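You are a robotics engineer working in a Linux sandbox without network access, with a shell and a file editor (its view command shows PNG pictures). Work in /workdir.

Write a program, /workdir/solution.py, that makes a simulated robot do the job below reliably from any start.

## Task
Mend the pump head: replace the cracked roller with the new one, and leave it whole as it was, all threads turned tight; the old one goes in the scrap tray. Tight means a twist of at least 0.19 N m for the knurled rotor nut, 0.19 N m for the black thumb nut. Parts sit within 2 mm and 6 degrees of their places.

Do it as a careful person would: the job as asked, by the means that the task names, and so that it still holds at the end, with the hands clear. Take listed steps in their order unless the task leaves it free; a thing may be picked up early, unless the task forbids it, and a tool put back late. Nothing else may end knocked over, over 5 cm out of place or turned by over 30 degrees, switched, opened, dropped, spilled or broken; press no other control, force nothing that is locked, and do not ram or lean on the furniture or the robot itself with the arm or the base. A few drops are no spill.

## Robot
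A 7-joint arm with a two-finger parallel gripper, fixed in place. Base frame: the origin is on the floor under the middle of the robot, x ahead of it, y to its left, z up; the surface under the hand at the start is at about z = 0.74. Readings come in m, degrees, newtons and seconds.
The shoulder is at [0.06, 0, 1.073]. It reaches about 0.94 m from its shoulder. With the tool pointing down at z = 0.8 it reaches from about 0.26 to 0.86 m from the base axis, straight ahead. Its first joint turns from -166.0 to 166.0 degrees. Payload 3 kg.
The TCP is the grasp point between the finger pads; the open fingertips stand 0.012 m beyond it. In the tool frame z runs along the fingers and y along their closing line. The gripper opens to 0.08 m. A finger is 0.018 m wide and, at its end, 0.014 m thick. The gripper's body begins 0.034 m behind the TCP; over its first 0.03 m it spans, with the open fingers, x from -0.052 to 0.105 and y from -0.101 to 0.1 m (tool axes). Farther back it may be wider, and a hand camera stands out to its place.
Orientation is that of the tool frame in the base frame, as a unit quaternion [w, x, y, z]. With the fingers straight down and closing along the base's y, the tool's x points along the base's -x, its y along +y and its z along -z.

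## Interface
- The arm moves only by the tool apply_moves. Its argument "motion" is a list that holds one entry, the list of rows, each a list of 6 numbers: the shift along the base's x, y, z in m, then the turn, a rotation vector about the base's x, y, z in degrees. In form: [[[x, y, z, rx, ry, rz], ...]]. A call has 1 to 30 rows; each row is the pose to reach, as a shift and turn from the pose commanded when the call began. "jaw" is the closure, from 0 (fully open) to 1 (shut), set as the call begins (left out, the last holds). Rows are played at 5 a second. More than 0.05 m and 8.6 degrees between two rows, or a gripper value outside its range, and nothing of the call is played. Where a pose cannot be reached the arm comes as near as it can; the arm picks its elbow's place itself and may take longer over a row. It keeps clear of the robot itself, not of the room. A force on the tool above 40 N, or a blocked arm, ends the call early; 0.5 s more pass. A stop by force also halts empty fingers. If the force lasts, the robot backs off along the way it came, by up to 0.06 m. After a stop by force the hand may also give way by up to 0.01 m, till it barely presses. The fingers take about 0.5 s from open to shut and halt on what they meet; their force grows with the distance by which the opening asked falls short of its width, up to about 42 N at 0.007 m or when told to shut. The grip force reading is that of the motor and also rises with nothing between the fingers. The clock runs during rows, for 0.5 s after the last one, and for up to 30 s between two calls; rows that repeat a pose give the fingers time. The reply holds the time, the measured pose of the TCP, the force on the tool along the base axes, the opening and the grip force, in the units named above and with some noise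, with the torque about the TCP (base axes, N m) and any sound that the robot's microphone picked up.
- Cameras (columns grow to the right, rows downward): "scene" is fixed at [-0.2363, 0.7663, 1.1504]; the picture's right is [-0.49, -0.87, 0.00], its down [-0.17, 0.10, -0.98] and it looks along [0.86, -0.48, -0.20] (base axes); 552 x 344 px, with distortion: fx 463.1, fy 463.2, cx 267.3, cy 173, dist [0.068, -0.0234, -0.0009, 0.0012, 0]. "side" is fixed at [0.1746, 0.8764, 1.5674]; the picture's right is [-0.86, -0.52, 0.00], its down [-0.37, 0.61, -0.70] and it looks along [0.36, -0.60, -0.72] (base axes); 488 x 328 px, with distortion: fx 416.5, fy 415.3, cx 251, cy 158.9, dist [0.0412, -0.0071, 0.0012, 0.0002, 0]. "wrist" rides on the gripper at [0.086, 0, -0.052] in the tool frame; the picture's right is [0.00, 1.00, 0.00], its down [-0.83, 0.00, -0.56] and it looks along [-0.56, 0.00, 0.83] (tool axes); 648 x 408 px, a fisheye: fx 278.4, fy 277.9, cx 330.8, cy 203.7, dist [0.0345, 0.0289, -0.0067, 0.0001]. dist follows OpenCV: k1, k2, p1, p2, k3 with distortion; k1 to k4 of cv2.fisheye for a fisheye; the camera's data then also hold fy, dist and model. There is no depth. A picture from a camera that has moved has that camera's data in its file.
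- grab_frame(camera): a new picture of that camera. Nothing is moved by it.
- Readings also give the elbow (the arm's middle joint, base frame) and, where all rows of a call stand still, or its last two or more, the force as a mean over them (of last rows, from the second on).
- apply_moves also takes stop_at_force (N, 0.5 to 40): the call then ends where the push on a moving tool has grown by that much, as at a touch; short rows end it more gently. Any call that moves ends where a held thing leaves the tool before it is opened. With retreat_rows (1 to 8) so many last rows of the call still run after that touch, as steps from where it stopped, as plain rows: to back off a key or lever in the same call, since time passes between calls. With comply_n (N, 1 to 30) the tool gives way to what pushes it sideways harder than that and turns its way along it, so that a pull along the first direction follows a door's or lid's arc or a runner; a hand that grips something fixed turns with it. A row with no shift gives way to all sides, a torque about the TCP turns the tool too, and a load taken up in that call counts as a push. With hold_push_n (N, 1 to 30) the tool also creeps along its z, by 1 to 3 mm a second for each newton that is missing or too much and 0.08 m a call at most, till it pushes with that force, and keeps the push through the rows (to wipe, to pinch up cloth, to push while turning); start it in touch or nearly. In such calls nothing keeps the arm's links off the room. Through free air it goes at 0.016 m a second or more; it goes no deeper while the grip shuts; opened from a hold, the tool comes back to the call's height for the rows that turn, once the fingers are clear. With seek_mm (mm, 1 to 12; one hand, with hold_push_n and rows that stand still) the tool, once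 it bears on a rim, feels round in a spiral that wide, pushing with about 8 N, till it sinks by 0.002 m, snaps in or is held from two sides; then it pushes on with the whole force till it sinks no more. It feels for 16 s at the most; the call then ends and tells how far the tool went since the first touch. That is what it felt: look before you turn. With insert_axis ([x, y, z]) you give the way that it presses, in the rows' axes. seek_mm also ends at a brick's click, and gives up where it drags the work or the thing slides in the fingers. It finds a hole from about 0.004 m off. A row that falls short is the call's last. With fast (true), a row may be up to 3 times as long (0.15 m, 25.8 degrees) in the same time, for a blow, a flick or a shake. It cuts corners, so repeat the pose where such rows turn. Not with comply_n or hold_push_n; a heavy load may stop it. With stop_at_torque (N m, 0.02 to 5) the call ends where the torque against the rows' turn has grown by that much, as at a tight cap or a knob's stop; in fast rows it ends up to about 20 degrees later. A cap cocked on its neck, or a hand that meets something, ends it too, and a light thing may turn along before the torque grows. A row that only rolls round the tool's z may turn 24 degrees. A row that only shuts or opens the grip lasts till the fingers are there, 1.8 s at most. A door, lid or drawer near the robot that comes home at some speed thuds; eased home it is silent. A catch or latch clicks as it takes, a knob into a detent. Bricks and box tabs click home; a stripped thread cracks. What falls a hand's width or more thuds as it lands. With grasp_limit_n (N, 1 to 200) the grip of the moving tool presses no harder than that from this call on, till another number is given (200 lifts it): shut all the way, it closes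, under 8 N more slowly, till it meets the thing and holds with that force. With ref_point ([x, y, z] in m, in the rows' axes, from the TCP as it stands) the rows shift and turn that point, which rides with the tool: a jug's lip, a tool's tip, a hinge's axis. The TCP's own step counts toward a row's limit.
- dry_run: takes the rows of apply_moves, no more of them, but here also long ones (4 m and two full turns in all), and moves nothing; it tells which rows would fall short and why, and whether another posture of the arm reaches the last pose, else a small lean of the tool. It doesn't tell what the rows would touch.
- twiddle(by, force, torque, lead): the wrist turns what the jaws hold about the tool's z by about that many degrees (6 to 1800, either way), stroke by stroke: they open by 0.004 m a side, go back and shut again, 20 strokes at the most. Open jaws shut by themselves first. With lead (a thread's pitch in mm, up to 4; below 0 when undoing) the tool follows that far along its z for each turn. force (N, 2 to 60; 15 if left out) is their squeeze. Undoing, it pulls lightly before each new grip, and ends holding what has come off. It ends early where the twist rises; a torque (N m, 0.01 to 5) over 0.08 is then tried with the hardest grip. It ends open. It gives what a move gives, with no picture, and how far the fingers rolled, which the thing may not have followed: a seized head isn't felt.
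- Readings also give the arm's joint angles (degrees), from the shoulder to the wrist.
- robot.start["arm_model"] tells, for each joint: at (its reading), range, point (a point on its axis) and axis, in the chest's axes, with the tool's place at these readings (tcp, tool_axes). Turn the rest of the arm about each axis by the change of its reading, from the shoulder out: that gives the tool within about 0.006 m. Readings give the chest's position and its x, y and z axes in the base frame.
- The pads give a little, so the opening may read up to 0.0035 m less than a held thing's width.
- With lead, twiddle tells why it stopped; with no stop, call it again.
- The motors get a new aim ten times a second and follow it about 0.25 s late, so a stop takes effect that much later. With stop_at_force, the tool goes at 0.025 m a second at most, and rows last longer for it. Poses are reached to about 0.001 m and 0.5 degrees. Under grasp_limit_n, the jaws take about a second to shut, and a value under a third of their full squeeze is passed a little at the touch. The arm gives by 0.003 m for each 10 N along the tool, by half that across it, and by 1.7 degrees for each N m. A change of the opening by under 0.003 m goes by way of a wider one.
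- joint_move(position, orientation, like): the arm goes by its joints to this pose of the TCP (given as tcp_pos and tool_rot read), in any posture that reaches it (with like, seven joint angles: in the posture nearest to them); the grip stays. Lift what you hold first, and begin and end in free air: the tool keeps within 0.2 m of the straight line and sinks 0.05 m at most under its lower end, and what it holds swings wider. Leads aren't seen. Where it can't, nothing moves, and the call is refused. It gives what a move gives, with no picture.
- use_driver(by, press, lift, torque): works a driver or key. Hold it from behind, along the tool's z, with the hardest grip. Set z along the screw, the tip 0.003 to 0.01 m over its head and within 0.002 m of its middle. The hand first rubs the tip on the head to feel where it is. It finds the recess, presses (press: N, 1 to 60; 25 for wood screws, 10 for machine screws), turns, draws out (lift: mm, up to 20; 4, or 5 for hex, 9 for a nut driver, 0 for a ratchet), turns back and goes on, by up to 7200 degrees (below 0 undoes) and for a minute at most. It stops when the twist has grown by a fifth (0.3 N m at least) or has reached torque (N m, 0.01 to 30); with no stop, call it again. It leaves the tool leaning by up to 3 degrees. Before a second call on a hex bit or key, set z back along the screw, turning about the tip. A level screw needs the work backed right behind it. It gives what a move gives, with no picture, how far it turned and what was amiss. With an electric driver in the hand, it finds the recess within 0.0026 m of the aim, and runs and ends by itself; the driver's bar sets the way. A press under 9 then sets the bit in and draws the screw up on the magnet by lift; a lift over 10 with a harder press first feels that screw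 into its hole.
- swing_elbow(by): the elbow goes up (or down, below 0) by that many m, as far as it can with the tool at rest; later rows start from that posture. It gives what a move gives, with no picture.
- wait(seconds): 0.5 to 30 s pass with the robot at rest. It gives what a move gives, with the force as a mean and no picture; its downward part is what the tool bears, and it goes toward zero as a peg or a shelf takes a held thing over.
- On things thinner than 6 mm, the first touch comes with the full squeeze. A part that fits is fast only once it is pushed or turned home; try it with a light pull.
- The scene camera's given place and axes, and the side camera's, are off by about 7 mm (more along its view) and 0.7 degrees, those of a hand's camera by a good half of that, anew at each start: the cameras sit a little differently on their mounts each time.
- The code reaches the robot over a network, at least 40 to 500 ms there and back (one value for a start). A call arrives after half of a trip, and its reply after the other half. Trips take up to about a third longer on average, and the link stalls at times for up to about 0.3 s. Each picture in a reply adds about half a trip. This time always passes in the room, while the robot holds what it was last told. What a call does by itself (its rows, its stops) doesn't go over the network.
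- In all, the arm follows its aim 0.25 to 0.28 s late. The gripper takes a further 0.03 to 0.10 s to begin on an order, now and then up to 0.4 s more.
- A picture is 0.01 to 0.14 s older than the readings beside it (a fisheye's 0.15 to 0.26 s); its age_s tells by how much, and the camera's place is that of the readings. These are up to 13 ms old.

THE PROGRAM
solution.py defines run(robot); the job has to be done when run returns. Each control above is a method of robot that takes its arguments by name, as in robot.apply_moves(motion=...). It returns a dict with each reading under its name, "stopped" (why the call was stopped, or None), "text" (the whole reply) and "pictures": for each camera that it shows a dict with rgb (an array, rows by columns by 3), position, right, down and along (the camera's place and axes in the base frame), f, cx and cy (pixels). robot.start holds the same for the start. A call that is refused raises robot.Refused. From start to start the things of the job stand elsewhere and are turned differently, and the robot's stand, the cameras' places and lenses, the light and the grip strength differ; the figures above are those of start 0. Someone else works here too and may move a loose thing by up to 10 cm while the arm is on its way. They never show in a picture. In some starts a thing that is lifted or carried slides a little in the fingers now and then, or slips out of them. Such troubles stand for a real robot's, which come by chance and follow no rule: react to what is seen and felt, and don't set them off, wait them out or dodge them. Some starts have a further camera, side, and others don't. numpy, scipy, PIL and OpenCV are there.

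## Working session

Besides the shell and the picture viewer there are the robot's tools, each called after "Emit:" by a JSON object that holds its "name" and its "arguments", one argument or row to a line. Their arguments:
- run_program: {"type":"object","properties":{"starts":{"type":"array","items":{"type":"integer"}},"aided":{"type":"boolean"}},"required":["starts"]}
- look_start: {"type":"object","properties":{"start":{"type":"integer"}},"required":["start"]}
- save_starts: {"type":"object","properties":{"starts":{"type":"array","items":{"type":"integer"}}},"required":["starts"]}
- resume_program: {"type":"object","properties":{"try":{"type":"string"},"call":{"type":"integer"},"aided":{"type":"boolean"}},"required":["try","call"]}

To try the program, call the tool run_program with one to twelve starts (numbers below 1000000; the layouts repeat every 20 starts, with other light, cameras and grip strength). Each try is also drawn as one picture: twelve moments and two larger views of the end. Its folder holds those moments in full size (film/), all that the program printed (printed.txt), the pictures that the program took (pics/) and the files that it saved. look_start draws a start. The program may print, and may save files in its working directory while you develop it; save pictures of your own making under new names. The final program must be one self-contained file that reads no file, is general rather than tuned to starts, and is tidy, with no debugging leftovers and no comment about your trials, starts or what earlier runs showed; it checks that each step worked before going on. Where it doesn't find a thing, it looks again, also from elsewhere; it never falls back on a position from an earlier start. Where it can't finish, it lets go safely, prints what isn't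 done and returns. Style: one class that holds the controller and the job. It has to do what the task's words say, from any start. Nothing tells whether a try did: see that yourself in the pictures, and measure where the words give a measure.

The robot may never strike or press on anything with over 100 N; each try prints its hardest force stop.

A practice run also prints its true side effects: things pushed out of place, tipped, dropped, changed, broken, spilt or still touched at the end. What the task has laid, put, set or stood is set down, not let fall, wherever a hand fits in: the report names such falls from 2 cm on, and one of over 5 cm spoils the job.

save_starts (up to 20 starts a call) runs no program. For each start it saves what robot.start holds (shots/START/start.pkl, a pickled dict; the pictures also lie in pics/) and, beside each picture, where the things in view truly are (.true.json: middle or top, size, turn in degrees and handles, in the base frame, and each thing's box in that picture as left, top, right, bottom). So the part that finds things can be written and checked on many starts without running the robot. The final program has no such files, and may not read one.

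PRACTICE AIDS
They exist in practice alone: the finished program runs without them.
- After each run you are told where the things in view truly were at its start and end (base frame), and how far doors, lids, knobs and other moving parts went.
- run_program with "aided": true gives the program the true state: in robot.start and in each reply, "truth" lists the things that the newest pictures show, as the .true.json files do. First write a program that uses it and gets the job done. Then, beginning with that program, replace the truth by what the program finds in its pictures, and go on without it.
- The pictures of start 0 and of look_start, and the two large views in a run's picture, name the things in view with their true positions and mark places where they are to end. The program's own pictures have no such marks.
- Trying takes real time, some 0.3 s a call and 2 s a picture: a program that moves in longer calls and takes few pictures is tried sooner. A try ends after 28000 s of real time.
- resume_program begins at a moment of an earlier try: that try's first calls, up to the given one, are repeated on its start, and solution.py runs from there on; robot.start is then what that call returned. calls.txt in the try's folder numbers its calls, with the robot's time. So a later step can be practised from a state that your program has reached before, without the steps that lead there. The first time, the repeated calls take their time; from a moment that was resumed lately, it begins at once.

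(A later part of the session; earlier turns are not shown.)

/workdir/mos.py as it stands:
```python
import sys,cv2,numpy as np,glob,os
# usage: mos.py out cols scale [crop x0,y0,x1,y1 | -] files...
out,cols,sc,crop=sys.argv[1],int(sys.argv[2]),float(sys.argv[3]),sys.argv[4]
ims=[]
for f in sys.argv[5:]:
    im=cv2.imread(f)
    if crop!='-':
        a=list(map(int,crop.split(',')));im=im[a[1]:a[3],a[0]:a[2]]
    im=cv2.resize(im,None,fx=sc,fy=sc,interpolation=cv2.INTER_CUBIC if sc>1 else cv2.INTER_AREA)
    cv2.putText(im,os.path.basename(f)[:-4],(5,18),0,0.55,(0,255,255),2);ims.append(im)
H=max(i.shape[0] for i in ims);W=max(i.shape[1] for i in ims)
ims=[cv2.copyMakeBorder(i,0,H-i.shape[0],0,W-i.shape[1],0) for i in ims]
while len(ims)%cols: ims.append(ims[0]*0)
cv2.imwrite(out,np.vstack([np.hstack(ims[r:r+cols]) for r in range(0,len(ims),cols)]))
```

View /workdir/tmp/c.png

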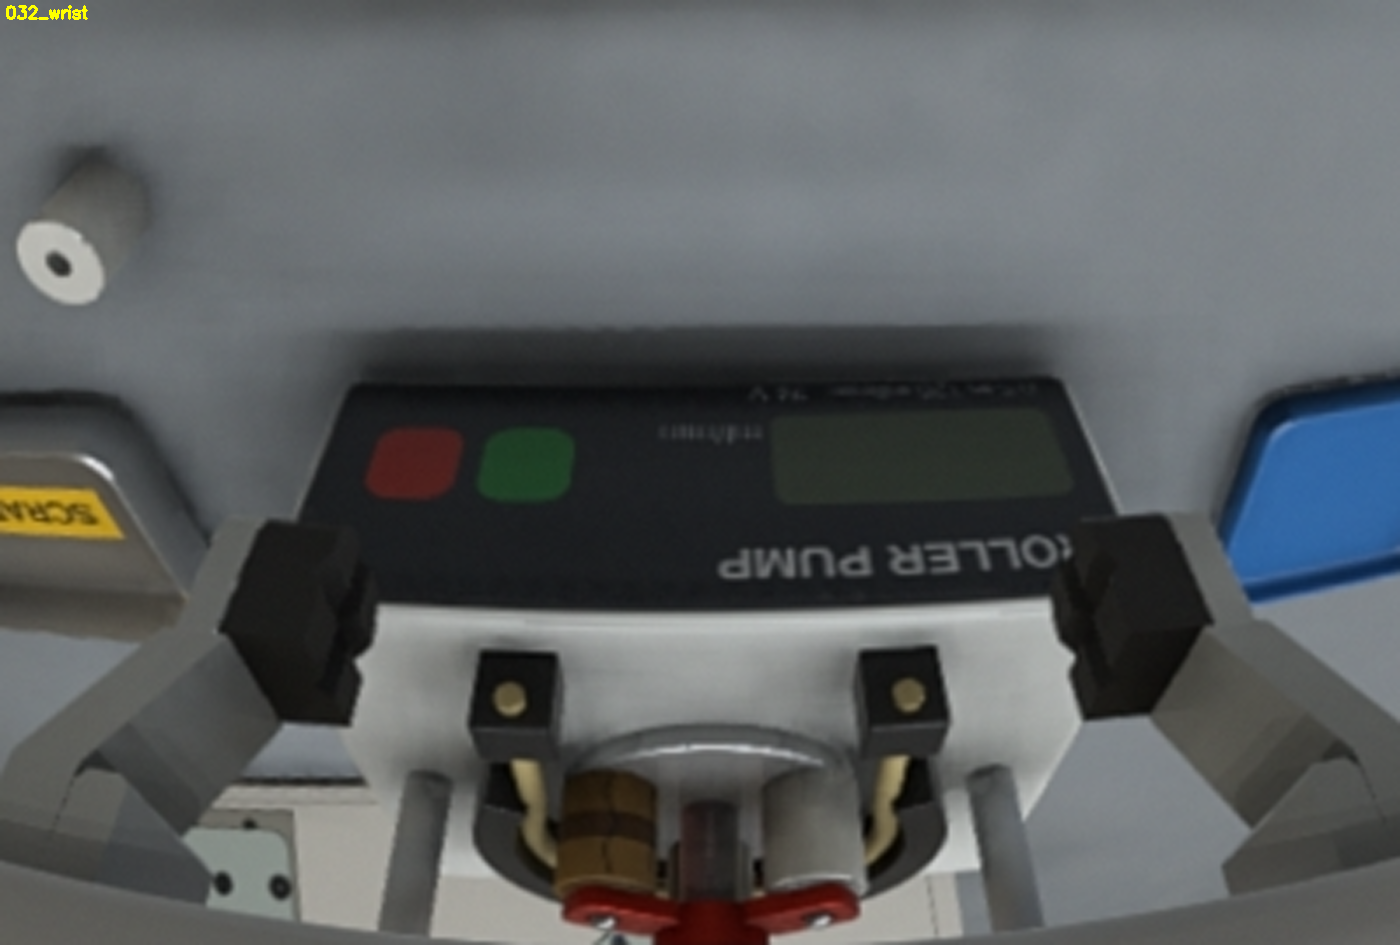

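View /workdir/runs/002_start3/film.png

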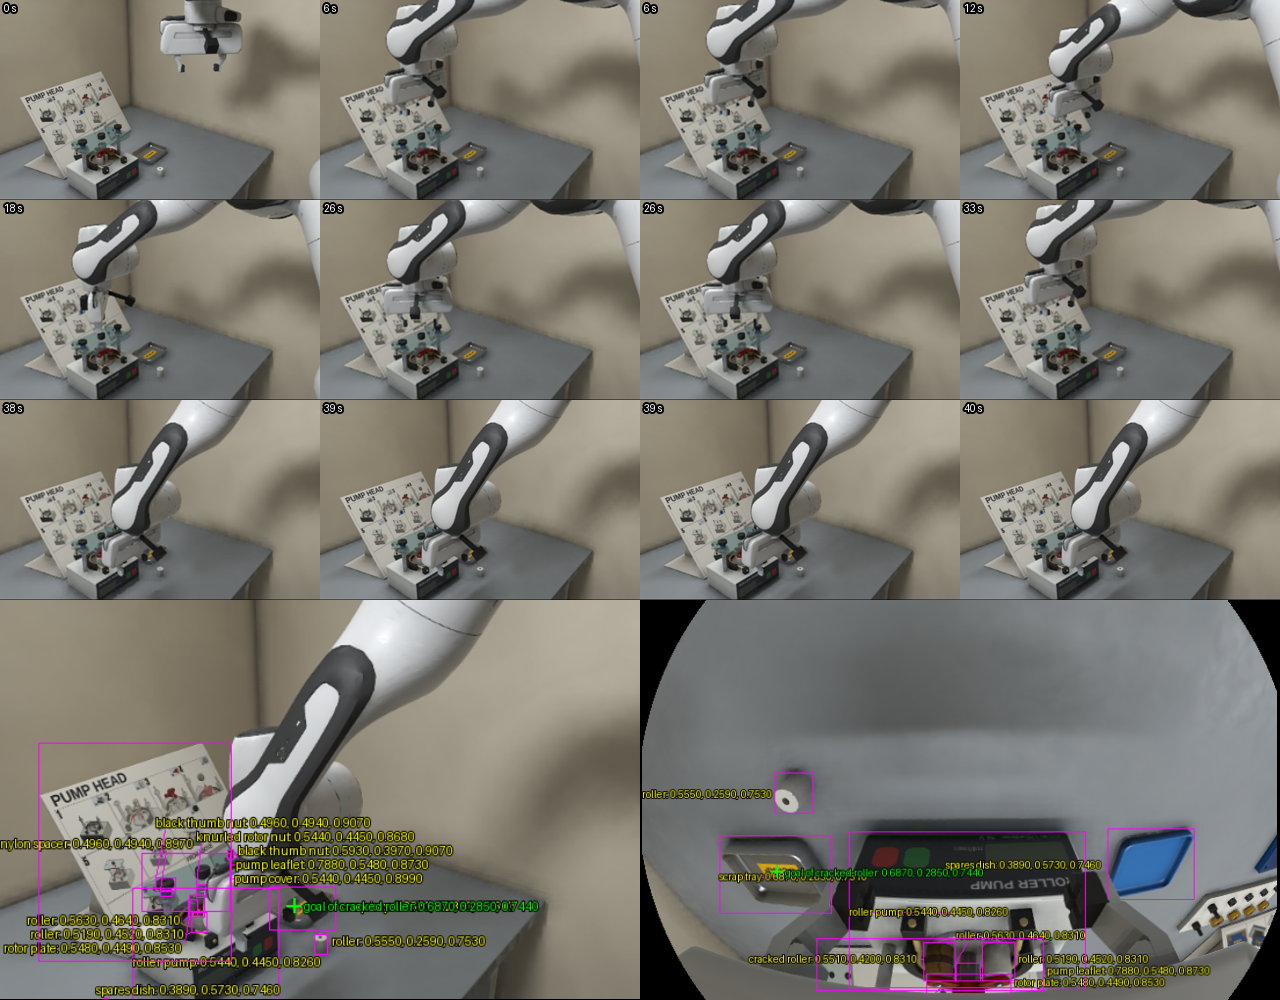

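```bash
cd /workdir; cat > lib.py <<'EOF'
import numpy as np, os, sys
from scipy.spatial.transform import Rotation as Rot
np.set_printoptions(precision=4,suppress=True,linewidth=160)
def quat(q): return Rot.from_quat([q[1],q[2],q[3],q[0]])
def down(yaw):
    c,s=np.cos(np.radians(yaw)),np.sin(np.radians(yaw))
    return Rot.from_matrix(np.array([[c,s,0],[s,-c,0],[0,0,-1]]))
SKIP=('time_s','tcp_pos','tool_rot','ft_force','moment','grip_width','grasp_force','joint angles','elbow','chest','joints allow','truth')
class X:
    def __init__(s,robot,o,yaw):
        s.rb=robot; s.r=robot.start; s.o=np.array(o); s.yaw=yaw; a=np.radians(yaw)
        s.M=np.array([[np.cos(a),-np.sin(a),0],[np.sin(a),np.cos(a),0],[0,0,1]])
    def W(s,u,v,z): return s.M@np.array([u,v,z])+np.r_[s.o,0]
    def L(s,p): return s.M.T@(np.array(p)-np.r_[s.o,0])
    def pos(s): return s.L(s.r['tcp_pos'])
    def ty(s):
        m=s.M.T@quat(s.r['tool_rot']).as_matrix(); return np.degrees(np.arctan2(m[1,0],m[0,0]))
    def show(s,tag):
        r=s.r; m=s.M.T@quat(r['tool_rot']).as_matrix()
        extra=[l for l in r['text'].split('\n') if not l.startswith(SKIP)]
        print(f"{tag:8s} t={r['time_s']:.1f} p={np.round(s.pos()*1000,1)} yaw={s.ty():.1f} lean={np.round(np.degrees(m[:2,2]),2)} F={np.round(s.M.T@r['ft_force'],1)} M={np.round(s.M.T@r['moment'],2)} w={r['grip_width']*1000:.1f} g={r['grasp_force']}",r['stopped'] or '',extra or '')
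    def call(s,name,tag=None,**kw):
        s.r=getattr(s.rb,name)(**kw); s.show(tag or name); return s.r
    def rows(s,rows,tag='rows',**kw):
        return s.call('apply_moves',tag,motion=[[list(map(float,x)) for x in rows]],**kw)
    def go(s,u,v,z,y=None,step=0.03,w=None,hold=1,**kw):
        r=s.r; p=np.array(r['tcp_pos']); R=quat(r['tool_rot'])
        d=s.W(u,v,z)-p; rv=np.zeros(3) if y is None else (down(s.yaw+y)*R.inv()).as_rotvec(degrees=True)
        n=int(max(np.linalg.norm(d)/step,np.linalg.norm(rv)/8))+1
        rows=[np.r_[d,rv]*(i+1)/n for i in range(n)]+[np.r_[d,rv]]*hold
        if w is not None: kw['jaw']=1-w/0.08
        return s.rows(rows,'go',**kw)
    def rel(s,du,dv,dz,dy=0,step=0.01,hold=1,**kw):
        d=s.M@np.array([du,dv,dz]); n=int(max(np.linalg.norm(d)/step,abs(dy)/8))+1
        return s.rows([np.r_[d,0,0,dy]*(i+1)/n for i in range(n)]+[np.r_[d,0,0,dy]]*hold,'rel',**kw)
    def fine(s,u,v,z,y,tol=0.0003,**kw):
        s.go(u,v,z,y,**kw)
        for i in range(3):
            if np.linalg.norm(s.pos()-[u,v,z])<tol: break
            s.go(u,v,z,y)
    def jaw(s,w,**kw): return s.rows([[0]*6]*2,'jaw',jaw=1-w/0.08,**kw)
    def pic(s,cam='wrist',names=()):
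        g=s.rb.grab_frame(camera=cam)
        for t in g.get('truth',[]):
            if t['name'] in names: print('    truth',t['name'],np.round(s.L(t['centre'])*1000,1),t['yaw']-s.yaw,t['tilt'],t['foot_top_z'])
        return g
EOF
cat > solution.py <<'EOF'
import sys; sys.path.insert(0,'/workdir')
from lib import *
def run(robot):
    x=X(robot,[0.5445,0.4455],-45)
    x.go(0,-0.05,1.1,-90)
    x.go(0.069,0,0.95,-90,w=0.04)
    for i in range(4): x.go(0.069,0,0.95,-90)
    for i in range(2): x.rel(0,0,0)
    for i in range(3): x.rel(0.0005,0,0)
    for i in range(3): x.rel(0,0,-0.001)
    x.fine(0.069,0,0.93,-90)
    x.fine(0.069,0,0.909,-90,step=0.01)
    x.pic()
    x.jaw(0,grasp_limit_n=15)
    x.pic()
    for i in range(6):
        x.call('twiddle',by=-360,force=20,lead=-1.0)
        x.pic(names=['black thumb nut'])
        if 'off' in x.r['text']: break
EOF
```

```text
(no output)
```

Emit:
{"name": "run_program", "arguments": {
  "starts": [3],
  "aided": true
}}

```text
start 3: the program ran to its end; ended at 230 s after 37 calls; force stops 0; side effects: none; picture: runs/003_start3/film.png
truly, at the start (base frame, m): roller middle [0.563, 0.464, 0.831], turned -45.0 degrees; roller middle [0.519, 0.452, 0.831], turned -45.0 degrees; roller middle [0.555, 0.259, 0.753], turned 39.0 degrees; rotor plate middle [0.548, 0.449, 0.853], turned -45.0 degrees; pump cover middle [0.544, 0.445, 0.899], turned -45.0 degrees; nylon spacer middle [0.496, 0.494, 0.897], turned -45.0 degrees; nylon spacer middle [0.593, 0.397, 0.897], turned -45.0 degrees; knurled rotor nut middle [0.544, 0.445, 0.868], turned -45.0 degrees; black thumb nut middle [0.496, 0.494, 0.907], turned -45.0 degrees; black thumb nut middle [0.593, 0.397, 0.907], turned -45.0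 degrees; cracked roller middle [0.551, 0.42, 0.831], turned -45.0 degrees; scrap top [0.687, 0.285, 0.744], turned -41.0 degrees
truly, at the end (base frame, m): roller middle [0.563, 0.464, 0.831], turned -45.0 degrees; roller middle [0.519, 0.452, 0.831], turned -45.0 degrees; roller middle [0.555, 0.259, 0.753], turned 39.0 degrees; rotor plate middle [0.548, 0.449, 0.853], turned -45.0 degrees; pump cover middle [0.544, 0.445, 0.899], turned -45.0 degrees; nylon spacer middle [0.496, 0.494, 0.897], turned -45.0 degrees; nylon spacer middle [0.593, 0.397, 0.897], turned -45.0 degrees; knurled rotor nut middle [0.544, 0.445, 0.868], turned -45.0 degrees; black thumb nut middle [0.496, 0.494, 0.907], turned -45.0 degrees; black thumb nut middle [0.593, 0.397, 0.913], turned -51.0 degrees; cracked roller middle [0.551, 0.42, 0.831], turned -45.0 degrees; scrap top [0.687, 0.285, 0.744], turned -41.0 degrees; roller pump middle [0.544, 0.445, 0.826], turned -45.0 degrees; scrap tray middle [0.687, 0.285, 0.751], turned -41.0 degrees; pump leaflet middle [0.788, 0.548, 0.873], turned -32.0 degrees; spares dish middle [0.389, 0.573, 0.746], turned -39.0 degrees
 p=[ 68.9   0.4 908.7] yaw=-90.4 lean=[ 0.38 -0.28] F=[-0.1  0.1  0.9] M=[-0.02  0.01 -0.01] w=39.9 g=0.0  
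go       t=30.7 p=[ 68.9   0.4 909.8] yaw=-89.9 lean=[-0.34 -0.23] F=[-0.7 -0.1  0.4] M=[ 0.    0.03 -0.02] w=39.9 g=0.0  
go       t=32.0 p=[ 68.7  -0.3 908.1] yaw=-89.8 lean=[0.04 0.11] F=[-1.   0.6 -0.2] M=[-0.04  0.    0.02] w=39.9 g=0.0  
jaw      t=35.0 p=[ 68.9  -0.1 908.2] yaw=-89.8 lean=[0.04 0.11] F=[ 0.8  0.4 -0.7] M=[-0.01 -0.02  0.  ] w=25.8 g=12.0  ['mean force: [0.0, -0.19, 0.05]']
twiddle  t=59.8 p=[ 69.   -0.1 909.5] yaw=90.3 lean=[-0.17  0.19] F=[-0.3  1.   0.3] M=[-0.03  0.    0.  ] w=40.6 g=0.0  ['mean force: [-0.35, 0.14, 0.02]', 'fingers rolled: -360.0', 'strokes: 3']
    truth black thumb nut [-68.6   0.  907. ] 0.0 0 [0.901, 0.914]
    truth black thumb nut [ 68.6  -0.  908. ] 0.0 0 [0.902, 0.915]
twiddle  t=93.3 p=[ 68.9  -0.  911.1] yaw=90.5 lean=[-0.36  0.02] F=[-0.2 -0.1 -0.4] M=[-0.03  0.01  0.03] w=39.7 g=0.1  ['mean force: [0.05, -0.07, -0.14]', 'fingers rolled: -360.0', 'strokes: 3']
    truth black thumb nut [-68.6   0.  907. ] 0.0 0 [0.901, 0.914]
    truth black thumb nut [ 68.6  -0.  909. ] -1.0 0 [0.903, 0.916]
twiddle  t=127.4 p=[ 69.2  -0.6 912.3] yaw=90.6 lean=[-0.34 -0.23] F=[-0.3  0.8 -0.2] M=[-0.01 -0.02  0.01] w=39.7 g=0.1  ['mean force: [-0.03, 0.04, 0.01]', 'fingers rolled: -360.0', 'strokes: 3']
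    truth black thumb nut [-68.6   0.  907. ] 0.0 0 [0.901, 0.914]
    truth black thumb nut [ 68.6  -0.  910. ] -2.0 0 [0.904, 0.917]
twiddle  t=161.8 p=[ 69.3  -0.4 913.6] yaw=90.6 lean=[ 0.11 -0.04] F=[-0.1 -0.4 -0.9] M=[ 0.02 -0.02 -0.03] w=40.4 g=0.1  ['mean force: [0.03, 0.02, -0.21]', 'fingers rolled: -360.0', 'strokes: 3']
    truth black thumb nut [-68.6   0.  907. ] 0.0 0 [0.901, 0.914]
    truth black thumb nut [ 68.6  -0.  911. ] -3.0 0 [0.905, 0.918]
twiddle  t=195.3 p=[ 69.2  -0.3 914.6] yaw=90.7 lean=[ 0.55 -0.47] F=[ 0.9 -0.5 -0.6] M=[ 0.02 -0.01 -0.03] w=40.5 g=0.1  ['mean force: [-0.21, 0.08, 0.14]', 'fingers rolled: -360.0', 'strokes: 3']
    truth black thumb nut [-68.6   0.  907. ] 0.0 0 [0.901, 0.914]
    truth black thumb nut [ 68.6  -0.  912. ] -4.0 0 [0.906, 0.919]
twiddle  t=228.8 p=[ 69.2   0.  915.5] yaw=91.2 lean=[ 0.62 -0.62] F=[0.8 0.4 0. ] M=[ 0.04 -0.    0.  ] w=40.4 g=0.1  ['mean force: [0.19, -0.11, 0.11]', 'fingers rolled: -360.0', 'strokes: 3']
    truth black thumb nut [-68.6   0.  907. ] 0.0 0 [0.901, 0.914]
    truth black thumb nut [ 68.6  -0.  913. ] -6.0 0 [0.907, 0.92]
```

```bash
cd /workdir; d=$(ls -d runs/* | tail -1); cat $d/printed.txt
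```

```text
go       t=2.7 p=[  -0.5  -49.4 1100. ] yaw=-89.9 lean=[0.04 0.11] F=[ 0.1  0.4 -0.7] M=[-0.03 -0.01  0.  ] w=80.1 g=0.1  
go       t=5.1 p=[ 68.7  -1.3 950.6] yaw=-89.9 lean=[0.04 0.11] F=[ 0.1  0.5 -0.8] M=[-0.04  0.    0.03] w=39.9 g=0.1  
go       t=6.4 p=[ 69.4   0.7 949.7] yaw=-90.2 lean=[-0.19 -0.17] F=[ 0.5 -0.1 -0.3] M=[-0.01  0.01  0.  ] w=39.9 g=0.2  
go       t=7.7 p=[ 69.   -0.6 949.7] yaw=-90.2 lean=[-0.19 -0.17] F=[-0.4  0.4  0. ] M=[ 0.    0.03 -0.01] w=39.9 g=0.1  
go       t=9.1 p=[ 68.4   0.1 950.6] yaw=-89.7 lean=[0.19 0.17] F=[0.2 0.1 0.1] M=[ 0.01 -0.01  0.05] w=39.9 g=0.0  
go       t=10.4 p=[ 70.2  -0.2 949.6] yaw=-90.2 lean=[0.19 0.17] F=[ 0.6 -0.2 -1.1] M=[0.02 0.04 0.01] w=39.9 g=0.1  
rel      t=11.7 p=[ 70.2  -0.2 949.6] yaw=-90.2 lean=[0.19 0.17] F=[ 0.1 -0.4 -0.6] M=[-0.   -0.01  0.02] w=39.9 g=0.1  ['mean force: [-0.35, -0.07, 0.16]']
rel      t=13.0 p=[ 70.1  -0.3 949.6] yaw=-90.2 lean=[0.19 0.17] F=[-0.5 -0.2  0.8] M=[-0.02 -0.02  0.03] w=39.9 g=0.2  ['mean force: [-0.02, 0.22, -0.14]']
rel      t=14.4 p=[ 70.1  -0.3 949.6] yaw=-90.2 lean=[0.19 0.17] F=[-0.1 -0.2 -0.5] M=[-0.05  0.01  0.  ] w=39.9 g=0.0  
rel      t=15.7 p=[ 70.7   0.6 949.5] yaw=-90.2 lean=[0.19 0.17] F=[ 0.7 -0.1 -0.2] M=[ 0.04 -0.   -0.05] w=39.9 g=0.1  
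rel      t=17.0 p=[ 71.3  -0.1 949.7] yaw=-90.2 lean=[0.19 0.17] F=[ 0.6 -0.1 -0.3] M=[-0.04 -0.04 -0.01] w=39.9 g=0.1  
rel      t=18.4 p=[ 71.3   0.1 948.6] yaw=-90.2 lean=[0.19 0.17] F=[0.1 0.6 0. ] M=[0.   0.   0.01] w=39.9 g=0.1  
rel      t=19.7 p=[ 71.3  -0.1 947.5] yaw=-90.2 lean=[0.19 0.17] F=[-0.3 -0.1  0. ] M=[ 0.03 -0.    0.02] w=39.9 g=0.0  
rel      t=21.0 p=[ 71.4  -0.1 946.7] yaw=-90.2 lean=[0.19 0.17] F=[-0.4  0.1  0.9] M=[-0.02 -0.01 -0.03] w=39.9 g=0.1  
go       t=22.3 p=[ 69.3   0.1 929.8] yaw=-89.7 lean=[-0.15 -0.06] F=[-0.5 -0.4  0.8] M=[0.02 0.01 0.  ] w=39.9 g=0.0  
go       t=23.7 p=[ 69.3   0.1 930. ] yaw=-90.2 lean=[-0.15 -0.06] F=[0.4 0.1 0.3] M=[0.02 0.02 0.  ] w=39.9 g=0.0  
go       t=25.0 p=[ 68.1   0.1 929.9] yaw=-89.9 lean=[0.04 0.11] F=[0.  0.3 0.6] M=[-0.   -0.01  0.01] w=39.9 g=0.1  
go       t=26.3 p=[ 69.7   0.6 929.8] yaw=-89.9 lean=[0.04 0.11] F=[-0.1  0.   0. ] M=[ 0.03 -0.    0.02] w=39.9 g=0.1  
go       t=28.1 p=[ 69.4  -0.9 909.3] yaw=-89.9 lean=[0. 0.] F=[ 0.6 -0.6  0.6] M=[ 0.04 -0.04 -0.03] w=39.9 g=0.1  
go       t=29.4 p=[ 68.9   0.4 908.7] yaw=-90.4 lean=[ 0.38 -0.28] F=[-0.1  0.1  0.9] M=[-0.02  0.01 -0.01] w=39.9 g=0.0  
go       t=30.7 p=[ 68.9   0.4 909.8] yaw=-89.9 lean=[-0.34 -0.23] F=[-0.7 -0.1  0.4] M=[ 0.    0.03 -0.02] w=39.9 g=0.0  
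go       t=32.0 p=[ 68.7  -0.3 908.1] yaw=-89.8 lean=[0.04 0.11] F=[-1.   0.6 -0.2] M=[-0.04  0.    0.02] w=39.9 g=0.0  
jaw      t=35.0 p=[ 68.9  -0.1 908.2] yaw=-89.8 lean=[0.04 0.11] F=[ 0.8  0.4 -0.7] M=[-0.01 -0.02  0.  ] w=25.8 g=12.0  ['mean force: [0.0, -0.19, 0.05]']
twiddle  t=59.8 p=[ 69.   -0.1 909.5] yaw=90.3 lean=[-0.17  0.19] F=[-0.3  1.   0.3] M=[-0.03  0.    0.  ] w=40.6 g=0.0  ['mean force: [-0.35, 0.14, 0.02]', 'fingers rolled: -360.0', 'strokes: 3']
    truth black thumb nut [-68.6   0.  907. ] 0.0 0 [0.901, 0.914]
    truth black thumb nut [ 68.6  -0.  908. ] 0.0 0 [0.902, 0.915]
twiddle  t=93.3 p=[ 68.9  -0.  911.1] yaw=90.5 lean=[-0.36  0.02] F=[-0.2 -0.1 -0.4] M=[-0.03  0.01  0.03] w=39.7 g=0.1  ['mean force: [0.05, -0.07, -0.14]', 'fingers rolled: -360.0', 'strokes: 3']
    truth black thumb nut [-68.6   0.  907. ] 0.0 0 [0.901, 0.914]
    truth black thumb nut [ 68.6  -0.  909. ] -1.0 0 [0.903, 0.916]
twiddle  t=127.4 p=[ 69.2  -0.6 912.3] yaw=90.6 lean=[-0.34 -0.23] F=[-0.3  0.8 -0.2] M=[-0.01 -0.02  0.01] w=39.7 g=0.1  ['mean force: [-0.03, 0.04, 0.01]', 'fingers rolled: -360.0', 'strokes: 3']
    truth black thumb nut [-68.6   0.  907. ] 0.0 0 [0.901, 0.914]
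    truth black thumb nut [ 68.6  -0.  910. ] -2.0 0 [0.904, 0.917]
twiddle  t=161.8 p=[ 69.3  -0.4 913.6] yaw=90.6 lean=[ 0.11 -0.04] F=[-0.1 -0.4 -0.9] M=[ 0.02 -0.02 -0.03] w=40.4 g=0.1  ['mean force: [0.03, 0.02, -0.21]', 'fingers rolled: -360.0', 'strokes: 3']
    truth black thumb nut [-68.6   0.  907. ] 0.0 0 [0.901, 0.914]
    truth black thumb nut [ 68.6  -0.  911. ] -3.0 0 [0.905, 0.918]
twiddle  t=195.3 p=[ 69.2  -0.3 914.6] yaw=90.7 lean=[ 0.55 -0.47] F=[ 0.9 -0.5 -0.6] M=[ 0.02 -0.01 -0.03] w=40.5 g=0.1  ['mean force: [-0.21, 0.08, 0.14]', 'fingers rolled: -360.0', 'strokes: 3']
    truth black thumb nut [-68.6   0.  907. ] 0.0 0 [0.901, 0.914]
    truth black thumb nut [ 68.6  -0.  912. ] -4.0 0 [0.906, 0.919]
twiddle  t=228.8 p=[ 69.2   0.  915.5] yaw=91.2 lean=[ 0.62 -0.62] F=[0.8 0.4 0. ] M=[ 0.04 -0.    0.  ] w=40.4 g=0.1  ['mean force: [0.19, -0.11, 0.11]', 'fingers rolled: -360.0', 'strokes: 3']
    truth black thumb nut [-68.6   0.  907. ] 0.0 0 [0.901, 0.914]
    truth black thumb nut [ 68.6  -0.  913. ] -6.0 0 [0.907, 0.92]
```

```bash
cd /workdir; ls -l --time-style=full-iso runs/003_start3 runs/003_start3/pics/*png | awk '{print $7,$9}'; tail -4 runs/003_start3/calls.txt
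cat > solution.py <<'EOF'
import sys,time; sys.path.insert(0,'/workdir')
from lib import *
def run(robot):
    x=X(robot,[0.5445,0.4455],-45)
    x.call('wait',seconds=0.5)
    for i in range(3):
        t=time.time()
        x.call('twiddle',by=-1080,force=15,lead=-1.0)
        print('real',time.time()-t)
        x.pic(names=['black thumb nut'])
        if x.r['grip_width']<0.03: break
    x.rel(0,0,0.02)
    x.pic(names=['black thumb nut'])
    x.go(0.069,0,0.95,0)
    x.go(0.069,0,0.95,-90)
    x.pic(names=['black thumb nut'])
    x.go(0.069,-0.17,0.95,-90)
    x.go(0.069,-0.17,0.77,-90)
    x.pic(names=['black thumb nut'])
    x.rel(0,0,-0.03,stop_at_force=3)
    x.pic(names=['black thumb nut'])
    x.jaw(0.04)
    x.rel(0,0,0.05)
    x.pic(names=['black thumb nut'])
    x.go(0.069,-0.17,0.95,-90)
    x.go(0.069,0,0.935,-90)
    x.pic(names=['black thumb nut'])
EOF
```

```text
00:00:00.000000000 runs/003_start3/pics/000_scene.png
00:00:00.000000000 runs/003_start3/pics/000_side.png
00:00:00.000000000 runs/003_start3/pics/000_wrist.png
00:00:00.000000000 runs/003_start3/pics/029_wrist.png
00:00:00.000000000 runs/003_start3/pics/031_wrist.png
00:00:00.000000000 runs/003_start3/pics/034_wrist.png
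00:00:00.000000000 runs/003_start3/pics/037_wrist.png
00:00:00.000000000 runs/003_start3/pics/040_wrist.png
00:00:00.000000000 runs/003_start3/pics/043_wrist.png
00:00:00.000000000 runs/003_start3/pics/046_wrist.png
00:00:00.000000000 runs/003_start3/pics/049_wrist.png
 
 
 
00:00:00.000000000 calls.txt
03:08:49.174399262 film
00:00:00.000000000 film.png
03:08:35.704831126 pics
03:08:35.718399866 printed.txt
03:02:01.670220929 solution.py
34 195.3 s twiddle
35 195.8 s grab_frame
36 228.8 s twiddle
37 229.3 s grab_frame
```

Emit:
{"name": "resume_program", "arguments": {
  "try": "003_start3",
  "call": 36,
  "aided": true
}}

```text
start 3: the program ran to its end; ended at 274 s after 19 calls; force stops 0; side effects: none; picture: runs/004_start3/film.png
truly, at the start (base frame, m): roller middle [0.563, 0.464, 0.831], turned -45.0 degrees; roller middle [0.519, 0.452, 0.831], turned -45.0 degrees; roller middle [0.555, 0.259, 0.753], turned 39.0 degrees; rotor plate middle [0.548, 0.449, 0.853], turned -45.0 degrees; pump cover middle [0.544, 0.445, 0.899], turned -45.0 degrees; nylon spacer middle [0.496, 0.494, 0.897], turned -45.0 degrees; nylon spacer middle [0.593, 0.397, 0.897], turned -45.0 degrees; knurled rotor nut middle [0.544, 0.445, 0.868], turned -45.0 degrees; black thumb nut middle [0.496, 0.494, 0.907], turned -45.0 degrees; black thumb nut middle [0.593, 0.397, 0.907], turned -45.0 degrees; cracked roller middle [0.551, 0.42, 0.831], turned -45.0 degrees; scrap top [0.687, 0.285, 0.744], turned -41.0 degrees
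truly, at the end (base frame, m): roller middle [0.563, 0.464, 0.831], turned -45.0 degrees; roller middle [0.519, 0.452, 0.831], turned -45.0 degrees; roller middle [0.555, 0.259, 0.753], turned 39.0 degrees; rotor plate middle [0.548, 0.449, 0.853], turned -45.0 degrees; pump cover middle [0.544, 0.445, 0.899], turned -45.0 degrees; nylon spacer middle [0.496, 0.494, 0.897], turned -45.0 degrees; nylon spacer middle [0.593, 0.397, 0.897], turned -45.0 degrees; knurled rotor nut middle [0.544, 0.445, 0.868], turned -45.0 degrees; black thumb nut middle [0.496, 0.494, 0.907], turned -45.0 degrees; black thumb nut middle [0.475, 0.274, 0.746], turned -48.0 degrees; cracked roller middle [0.551, 0.42, 0.831], turned -45.0 degrees; scrap top [0.687, 0.285, 0.744], turned -41.0 degrees; roller pump middle [0.544, 0.445, 0.826], turned -45.0 degrees; scrap tray middle [0.687, 0.285, 0.751], turned -41.0 degrees; pump leaflet middle [0.788, 0.548, 0.873], turned -32.0 degrees; spares dish middle [0.389, 0.573, 0.746], turned -39.0 degrees
907. ] 0.0 0 [0.901, 0.914]
    truth black thumb nut [ 68.6  -0.  920. ] 210.0 2 [0.913, 0.927]
rel      t=247.6 p=[ 69.6  -1.3 939.9] yaw=122.5 lean=[-0.61  0.76] F=[-0.8 -0.1 -0.4] M=[-0.02  0.02 -0.01] w=25.3 g=12.3  
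    truth black thumb nut [-68.6   0.  907. ] 0.0 0 [0.901, 0.914]
    truth black thumb nut [ 69.3  -0.7 939. ] 210.0 2 [0.932, 0.946]
go       t=252.6 p=[ 68.9   0.5 949.6] yaw=0.3 lean=[-0.09  0.21] F=[-0.5 -0.2 -0.1] M=[ 0.03 -0.   -0.04] w=25.3 g=13.6  
go       t=256.1 p=[ 69.2   0.  950. ] yaw=-90.2 lean=[-0.26 -0.02] F=[ 0.1 -0.4 -0.8] M=[-0.02 -0.04  0.02] w=25.3 g=12.9  
    truth black thumb nut [-68.6   0.  907. ] 0.0 0 [0.901, 0.914]
    truth black thumb nut [ 69.3  -0.7 949. ] -2.0 1 [0.942, 0.956]
go       t=259.1 p=[  68.2 -171.   949.9] yaw=-90.1 lean=[-0.26 -0.02] F=[ 0.1 -0.8  0.7] M=[ 0.01 -0.01 -0.02] w=25.3 g=13.2  
go       t=261.4 p=[  70.1 -169.4  770. ] yaw=-90.1 lean=[0.19 0.17] F=[0.4 0.1 0.3] M=[-0.   -0.03 -0.05] w=25.3 g=13.0  
    truth black thumb nut [-68.6   0.  907. ] 0.0 0 [0.901, 0.914]
    truth black thumb nut [  70.  -169.7  769. ] -2.0 1 [0.763, 0.776]
rel      t=264.1 p=[  70.1 -169.6  752.5] yaw=-90.1 lean=[0.15 0.06] F=[-0.6 -0.8  0. ] M=[-0.03  0.03  0.01] w=25.3 g=13.3 stopped in row 4: the force on the tool changed by as much as was asked; the commanded pose now lies on the row's line, as far along as the tool got ["stopped in row 4: the force on the tool changed by as much as was asked; the commanded pose now lies on the row's line, as far along as the tool got"]
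    truth black thumb nut [-68.6   0.  907. ] 0.0 0 [0.901, 0.914]
    truth black thumb nut [  70.7 -170.4  752. ] -2.0 1 [0.745, 0.758]
jaw      t=266.2 p=[  70.1 -169.6  752.5] yaw=-90.1 lean=[0.19 0.17] F=[-0.4  0.1  1. ] M=[-0.01 -0.01  0.01] w=39.4 g=0.1  ['mean force: [-0.13, 0.08, -0.09]']
rel      t=268.5 p=[  69.4 -169.7  802.6] yaw=-90.1 lean=[0.19 0.17] F=[ 0.1 -0.4 -0.6] M=[-0.02  0.02  0.02] w=39.4 g=0.0  
    truth black thumb nut [-68.6   0.  907. ] 0.0 0 [0.901, 0.914]
    truth black thumb nut [  72.1 -170.4  746. ] -3.0 0 [0.74, 0.753]
go       t=271.3 p=[  69.8 -169.6  949.9] yaw=-90.1 lean=[0.19 0.17] F=[ 0.1 -0.   0. ] M=[-0.02  0.04 -0.02] w=39.4 g=0.0  
go       t=273.6 p=[ 67.2  -0.9 934.2] yaw=-90.0 lean=[ 0.17 -0.19] F=[0.  0.3 1. ] M=[-0.01  0.01 -0.01] w=39.4 g=0.0  
    truth black thumb nut [-68.6   0.  907. ] 0.0 0 [0.901, 0.914]
    truth black thumb nut [  72.1 -170.4  746. ] -3.0 0 [0.74, 0.753]
```

```bash
cd /workdir; d=runs/004_start3; head -8 $d/printed.txt; ls -l --time-style=full-iso $d  | awk '{print $7,$9}'; ps aux --sort=-%cpu | head -5; ls $d/pics/*.png; python3 mos.py tmp/a.png 2 2.4 160,170,500,408 $(ls $d/pics/*wrist.png | sed -n '2p;4p;5p;8p')
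```

```text
wait     t=226.9 p=[ 69.2   0.4 913.8] yaw=91.7 lean=[-0.73  0.66] F=[ 0.8 -0.4 -0.7] M=[-0.05  0.01  0.04] w=40.6 g=0.0  ['mean force: [0.2, 0.2, -0.12]']
twiddle  t=245.3 p=[ 69.3  -1.  920.6] yaw=122.5 lean=[-0.61  0.76] F=[ 0.5 -0.1 -0.4] M=[-0.01  0.01  0.  ] w=25.3 g=13.6 it has come off its thread and is still held ['fingers rolled: -210.0', 'strokes: 2', 'stopped: it has come off its thread and is still held']
real 22.13244891166687
    truth black thumb nut [-68.6   0.  907. ] 0.0 0 [0.901, 0.914]
    truth black thumb nut [ 68.6  -0.  920. ] 210.0 2 [0.913, 0.927]
rel      t=247.6 p=[ 69.6  -1.3 939.9] yaw=122.5 lean=[-0.61  0.76] F=[-0.8 -0.1 -0.4] M=[-0.02  0.02 -0.01] w=25.3 g=12.3  
    truth black thumb nut [-68.6   0.  907. ] 0.0 0 [0.901, 0.914]
    truth black thumb nut [ 69.3  -0.7 939. ] 210.0 2 [0.932, 0.946]
 
00:00:00.000000000 calls.txt
03:15:59.506379936 film
00:00:00.000000000 film.png
03:15:49.883447903 pics
03:15:49.898380368 printed.txt
03:09:50.298058135 solution.py
USER       PID %CPU %MEM    VSZ   RSS TTY      STAT START   TIME COMMAND
root         1  0.3  0.3  65256 12840 ?        S<Ll 02:54   0:04 /process_api --firecracker-init --addr 0.0.0.0:2024 --max-ws-buffer-size 32768 --block-local-connections --log-vsock-port 5002 --control-vsock-port 5001 --listen-vsock-port 2024 --tcp-readiness-only --auth-required
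root      1177  0.1  0.0      0     0 ?        I    03:14   0:00 [kdamond.0]
root         9  0.0  0.0      0     0 ?        I    02:54   0:00 [kworker/0:0-virtio_vsock]
runs/004_start3/pics/053_wrist.png
runs/004_start3/pics/055_wrist.png
runs/004_start3/pics/058_wrist.png
runs/004_start3/pics/062_wrist.png
runs/004_start3/pics/064_wrist.png
runs/004_start3/pics/067_wrist.png
runs/004_start3/pics/071_wrist.png
```

View /workdir/tmp/a.png

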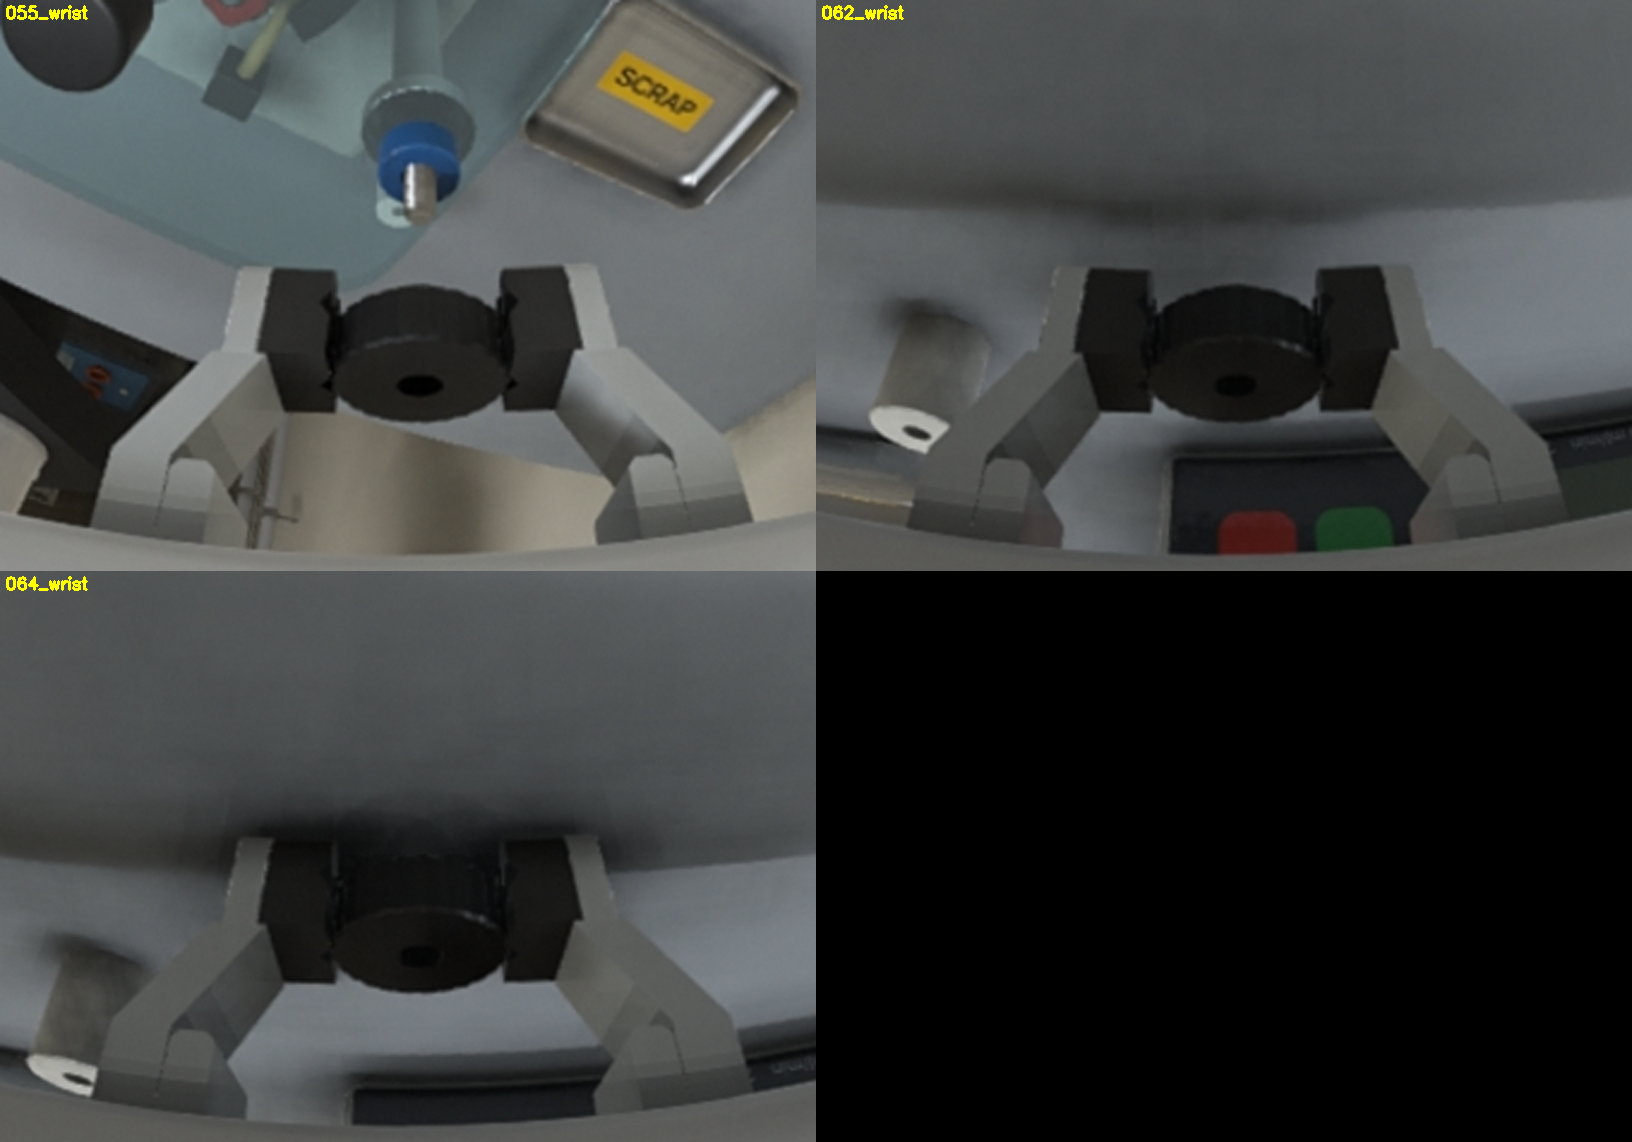

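```bash
cd /workdir; cat > vis.py <<'EOF'
import numpy as np, cv2, json, glob
from scipy.spatial.transform import Rotation as Rot
from scipy.optimize import least_squares
from scipy.ndimage import map_coordinates
np.set_printoptions(precision=4,suppress=True,linewidth=160)
def load(f):
    d=json.load(open(f[:-4]+'.json')); d['rgb']=cv2.imread(f)[:,:,::-1].copy(); return d
def axes(p,m=None):
    R=np.array([p['right'],p['down'],p['along']]).T; R=Rot.from_matrix(R).as_matrix(); t=np.array(p['position'],float)
    if m is not None: t=t+R@m[:3]; R=R@Rot.from_rotvec(m[3:]).as_matrix()
    return R,t
def proj(p,P,m=None):
    R,t=axes(p,m); c=(np.asarray(P)-t)@R; k=p['dist']
    if p['model']=='fisheye':
        r=np.hypot(c[...,0],c[...,1])+1e-12; th=np.arctan2(r,c[...,2]); t2=th*th
        s=th*(1+t2*(k[0]+t2*(k[1]+t2*(k[2]+t2*k[3]))))/r; x,y=c[...,0]*s,c[...,1]*s
    else:
        a,b=c[...,0]/c[...,2],c[...,1]/c[...,2]; r2=a*a+b*b; s=1+r2*(k[0]+r2*(k[1]+r2*k[4]))
        x=a*s+2*k[2]*a*b+k[3]*(r2+2*a*a); y=b*s+k[2]*(r2+2*b*b)+2*k[3]*a*b
    return np.stack([p['f']*x+p['cx'],p['fy']*y+p['cy']],-1)
def frame(o,yaw):
    a=np.radians(yaw); M=np.array([[np.cos(a),-np.sin(a),0],[np.sin(a),np.cos(a),0],[0,0,1]])
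    return (lambda P: np.asarray(P)@M.T+np.r_[o[:2],0]),(lambda P:(np.asarray(P)-np.r_[o[:2],0])@M)
def ortho(p,W,z,u0,u1,v0,v1,res,m=None,grid=0.01):
    u,v=np.meshgrid(np.arange(u0,u1,res),np.arange(v1,v0,-res))
    q=proj(p,W(np.stack([u,v,u*0+z],-1)),m).astype(np.float32)
    im=cv2.remap(p['rgb'][:,:,::-1],q[...,0],q[...,1],cv2.INTER_CUBIC).copy()
    if grid:
        ov=im.copy()
        for a in np.arange(np.ceil(u0/grid-1e-6),u1/grid):
            x=int(round((a*grid-u0)/res)); cv2.line(ov,(x,0),(x,9999),(0,255,255) if a%5==0 else (0,200,0),1)
            if a%5==0: cv2.putText(im,f'{a*grid*1000:.0f}',(x+2,12),0,.45,(0,0,255),1);cv2.putText(ov,f'{a*grid*1000:.0f}',(x+2,12),0,.45,(0,0,255),1)
        for a in np.arange(np.ceil(v0/grid-1e-6),v1/grid):
            y=int(round((v1-a*grid)/res)); cv2.line(ov,(0,y),(9999,y),(0,255,255) if a%5==0 else (0,200,0),1)
            if a%5==0: cv2.putText(im,f'{a*grid*1000:.0f}',(2,y-2),0,.45,(0,0,255),1);cv2.putText(ov,f'{a*grid*1000:.0f}',(2,y-2),0,.45,(0,0,255),1)
        im=cv2.addWeighted(im,.75,ov,.25,0)
    return im
def truth(i):
    T={}
    for f in glob.glob(f'/workdir/shots/{i%20}/pics/*.true.json'):
        for t in json.load(open(f))['things']: T[(t['name'],tuple(t.get('centre',t.get('top'))))]=t
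    return list(T.values())
def pump(i):
    c=[t for t in truth(i) if t['name']=='pump cover'][0]; W,L=frame(np.array(c['centre']),c['yaw'])
    b=np.round(L([0,0,0]),2); W0,_=frame(np.zeros(2),c['yaw']); return -W0(b)[:2],c['yaw']
def outline(c,r,z0,z1,cam,n=48):
    """silhouette points of an upright cylinder with outward tangents"""
    a=np.arange(n)*2*np.pi/n; d=np.stack([np.cos(a),np.sin(a),0*a],-1)
    facing=((cam-np.r_[c,0])*d).sum(1)>r
    P=np.r_[c,0]+r*d; P[:,2]=np.where(facing,z0,z1); return P,d,facing
def edges(p,P,D,m,reach,sign):
    q=proj(p,P,m); T=np.cross([0,0,1.],D); t=proj(p,P+1e-4*T,m)-q; t/=np.linalg.norm(t,axis=1)[:,None]
    n=np.stack([t[:,1],-t[:,0]],1); n*=np.sign(((proj(p,P+1e-4*D,m)-q)*n).sum(1))[:,None]
    s=np.arange(-reach,reach+.01,.25); S=q[:,None]+s[None,:,None]*n[:,None]
    g=cv2.GaussianBlur(p['rgb'].astype(np.float32).mean(2),(0,0),.6)
    I=map_coordinates(g,[S[...,1],S[...,0]],order=3,mode='nearest'); G=np.gradient(I,.25,axis=1)*sign
    k=G.argmax(1); ok=(G.max(1)>8)&(k>0)&(k<len(s)-1)&(q[:,0]>3)&(q[:,1]>3)&(q[:,0]<645)&(q[:,1]<365)
    return q+s[k][:,None]*n,n,ok
EOF
cat > cal0.py <<'EOF'
from vis import *
o,yaw=pump(3); print(o,yaw)
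pics=[load(f) for f in sorted(glob.glob('runs/002_start3/pics/*wrist.png'))[1:11]]
x=np.r_[np.zeros(6),0.069,0.0128,0.011,0.901,0.893,0.910]
W,L=frame(o,yaw)
def cyl(x): return [(W([x[6],0,0])[:2],x[7],x[9],.914),(W([-x[6],0,0])[:2],x[7],x[9],.914),(W([0,0,0])[:2],x[8],x[10],x[11])]
for it,reach in enumerate([14,10,6,4,3,2,2]):
    obs=[]
    for p in pics:
        for j,c in enumerate(cyl(x)):
            P,D,f=outline(*c,axes(p,x[:6])[1]); e,n,ok=edges(p,P,D,x[:6],reach,1); obs.append((p,j,D[ok],f[ok],e[ok],n[ok]))
    def res(y):
        r=[];C=cyl(y)
        for p,j,D,f,e,n in obs:
            c=C[j];P=np.r_[c[0],0]+c[1]*D;P[:,2]=np.where(f,c[2],c[3]); r.append(((proj(p,P,y[:6])-e)*n).sum(1))
        return np.concatenate(r+[(y[6:]-x[6:])*(3000 if it<3 else 30)])
    s=least_squares(res,x,loss='cauchy',f_scale=reach/4,x_scale=1e-3); x=s.x; print(np.round(x*1000,2),np.median(abs(s.fun)),len(s.fun))
np.save('tmp/m3.npy',x[:6]); m=x[:6]
p=load('runs/002_start3/pics/005_wrist.png')
cv2.imwrite('tmp/a.png',np.hstack([ortho(p,W,.81,-.11,.11,-.12,.1,.00027,m),ortho(load('runs/002_start3/pics/007_wrist.png'),W,.81,-.11,.11,-.12,.1,.00027,m)]))
cv2.imwrite('tmp/b.png',ortho(load('runs/002_start3/pics/002_wrist.png'),W,.74,-.6,.6,-.3,.5,.001,m,.02))
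EOF
python3 cal0.py
```

```text
[0.5445 0.4455] -45.0
[ -1.05   1.58  -2.62  -0.77   1.02   7.56  68.73  12.46  11.28 904.59 895.35 909.44] 0.44715774291688226 1403
[ -1.14   1.66  -2.74  -0.53   1.19   7.87  68.74  12.62  11.57 905.2  895.9  909.37] 0.33701125277617516 1408
[ -1.13   1.71  -2.89  -0.53   0.96   7.54  68.78  12.66  11.59 905.66 896.05 909.43] 0.27234271495354684 1370
[ -1.11   1.77  -2.92  -0.37   0.78   7.43  68.78  12.69  11.6  905.82 896.13 909.46] 0.2553226878512176 1363
[ -1.08   1.78  -2.93  -0.3    0.6    7.39  68.78  12.69  11.61 905.87 896.19 909.43] 0.25276608732597783 1349
[ -1.06   1.8   -2.93  -0.17   0.47   7.37  68.79  12.68  11.61 905.92 896.19 909.43] 0.2473440402168601 1331
[ -1.06   1.79  -2.93  -0.17   0.44   7.33  68.79  12.69  11.62 905.91 896.2  909.42] 0.2509779387867532 1329
```

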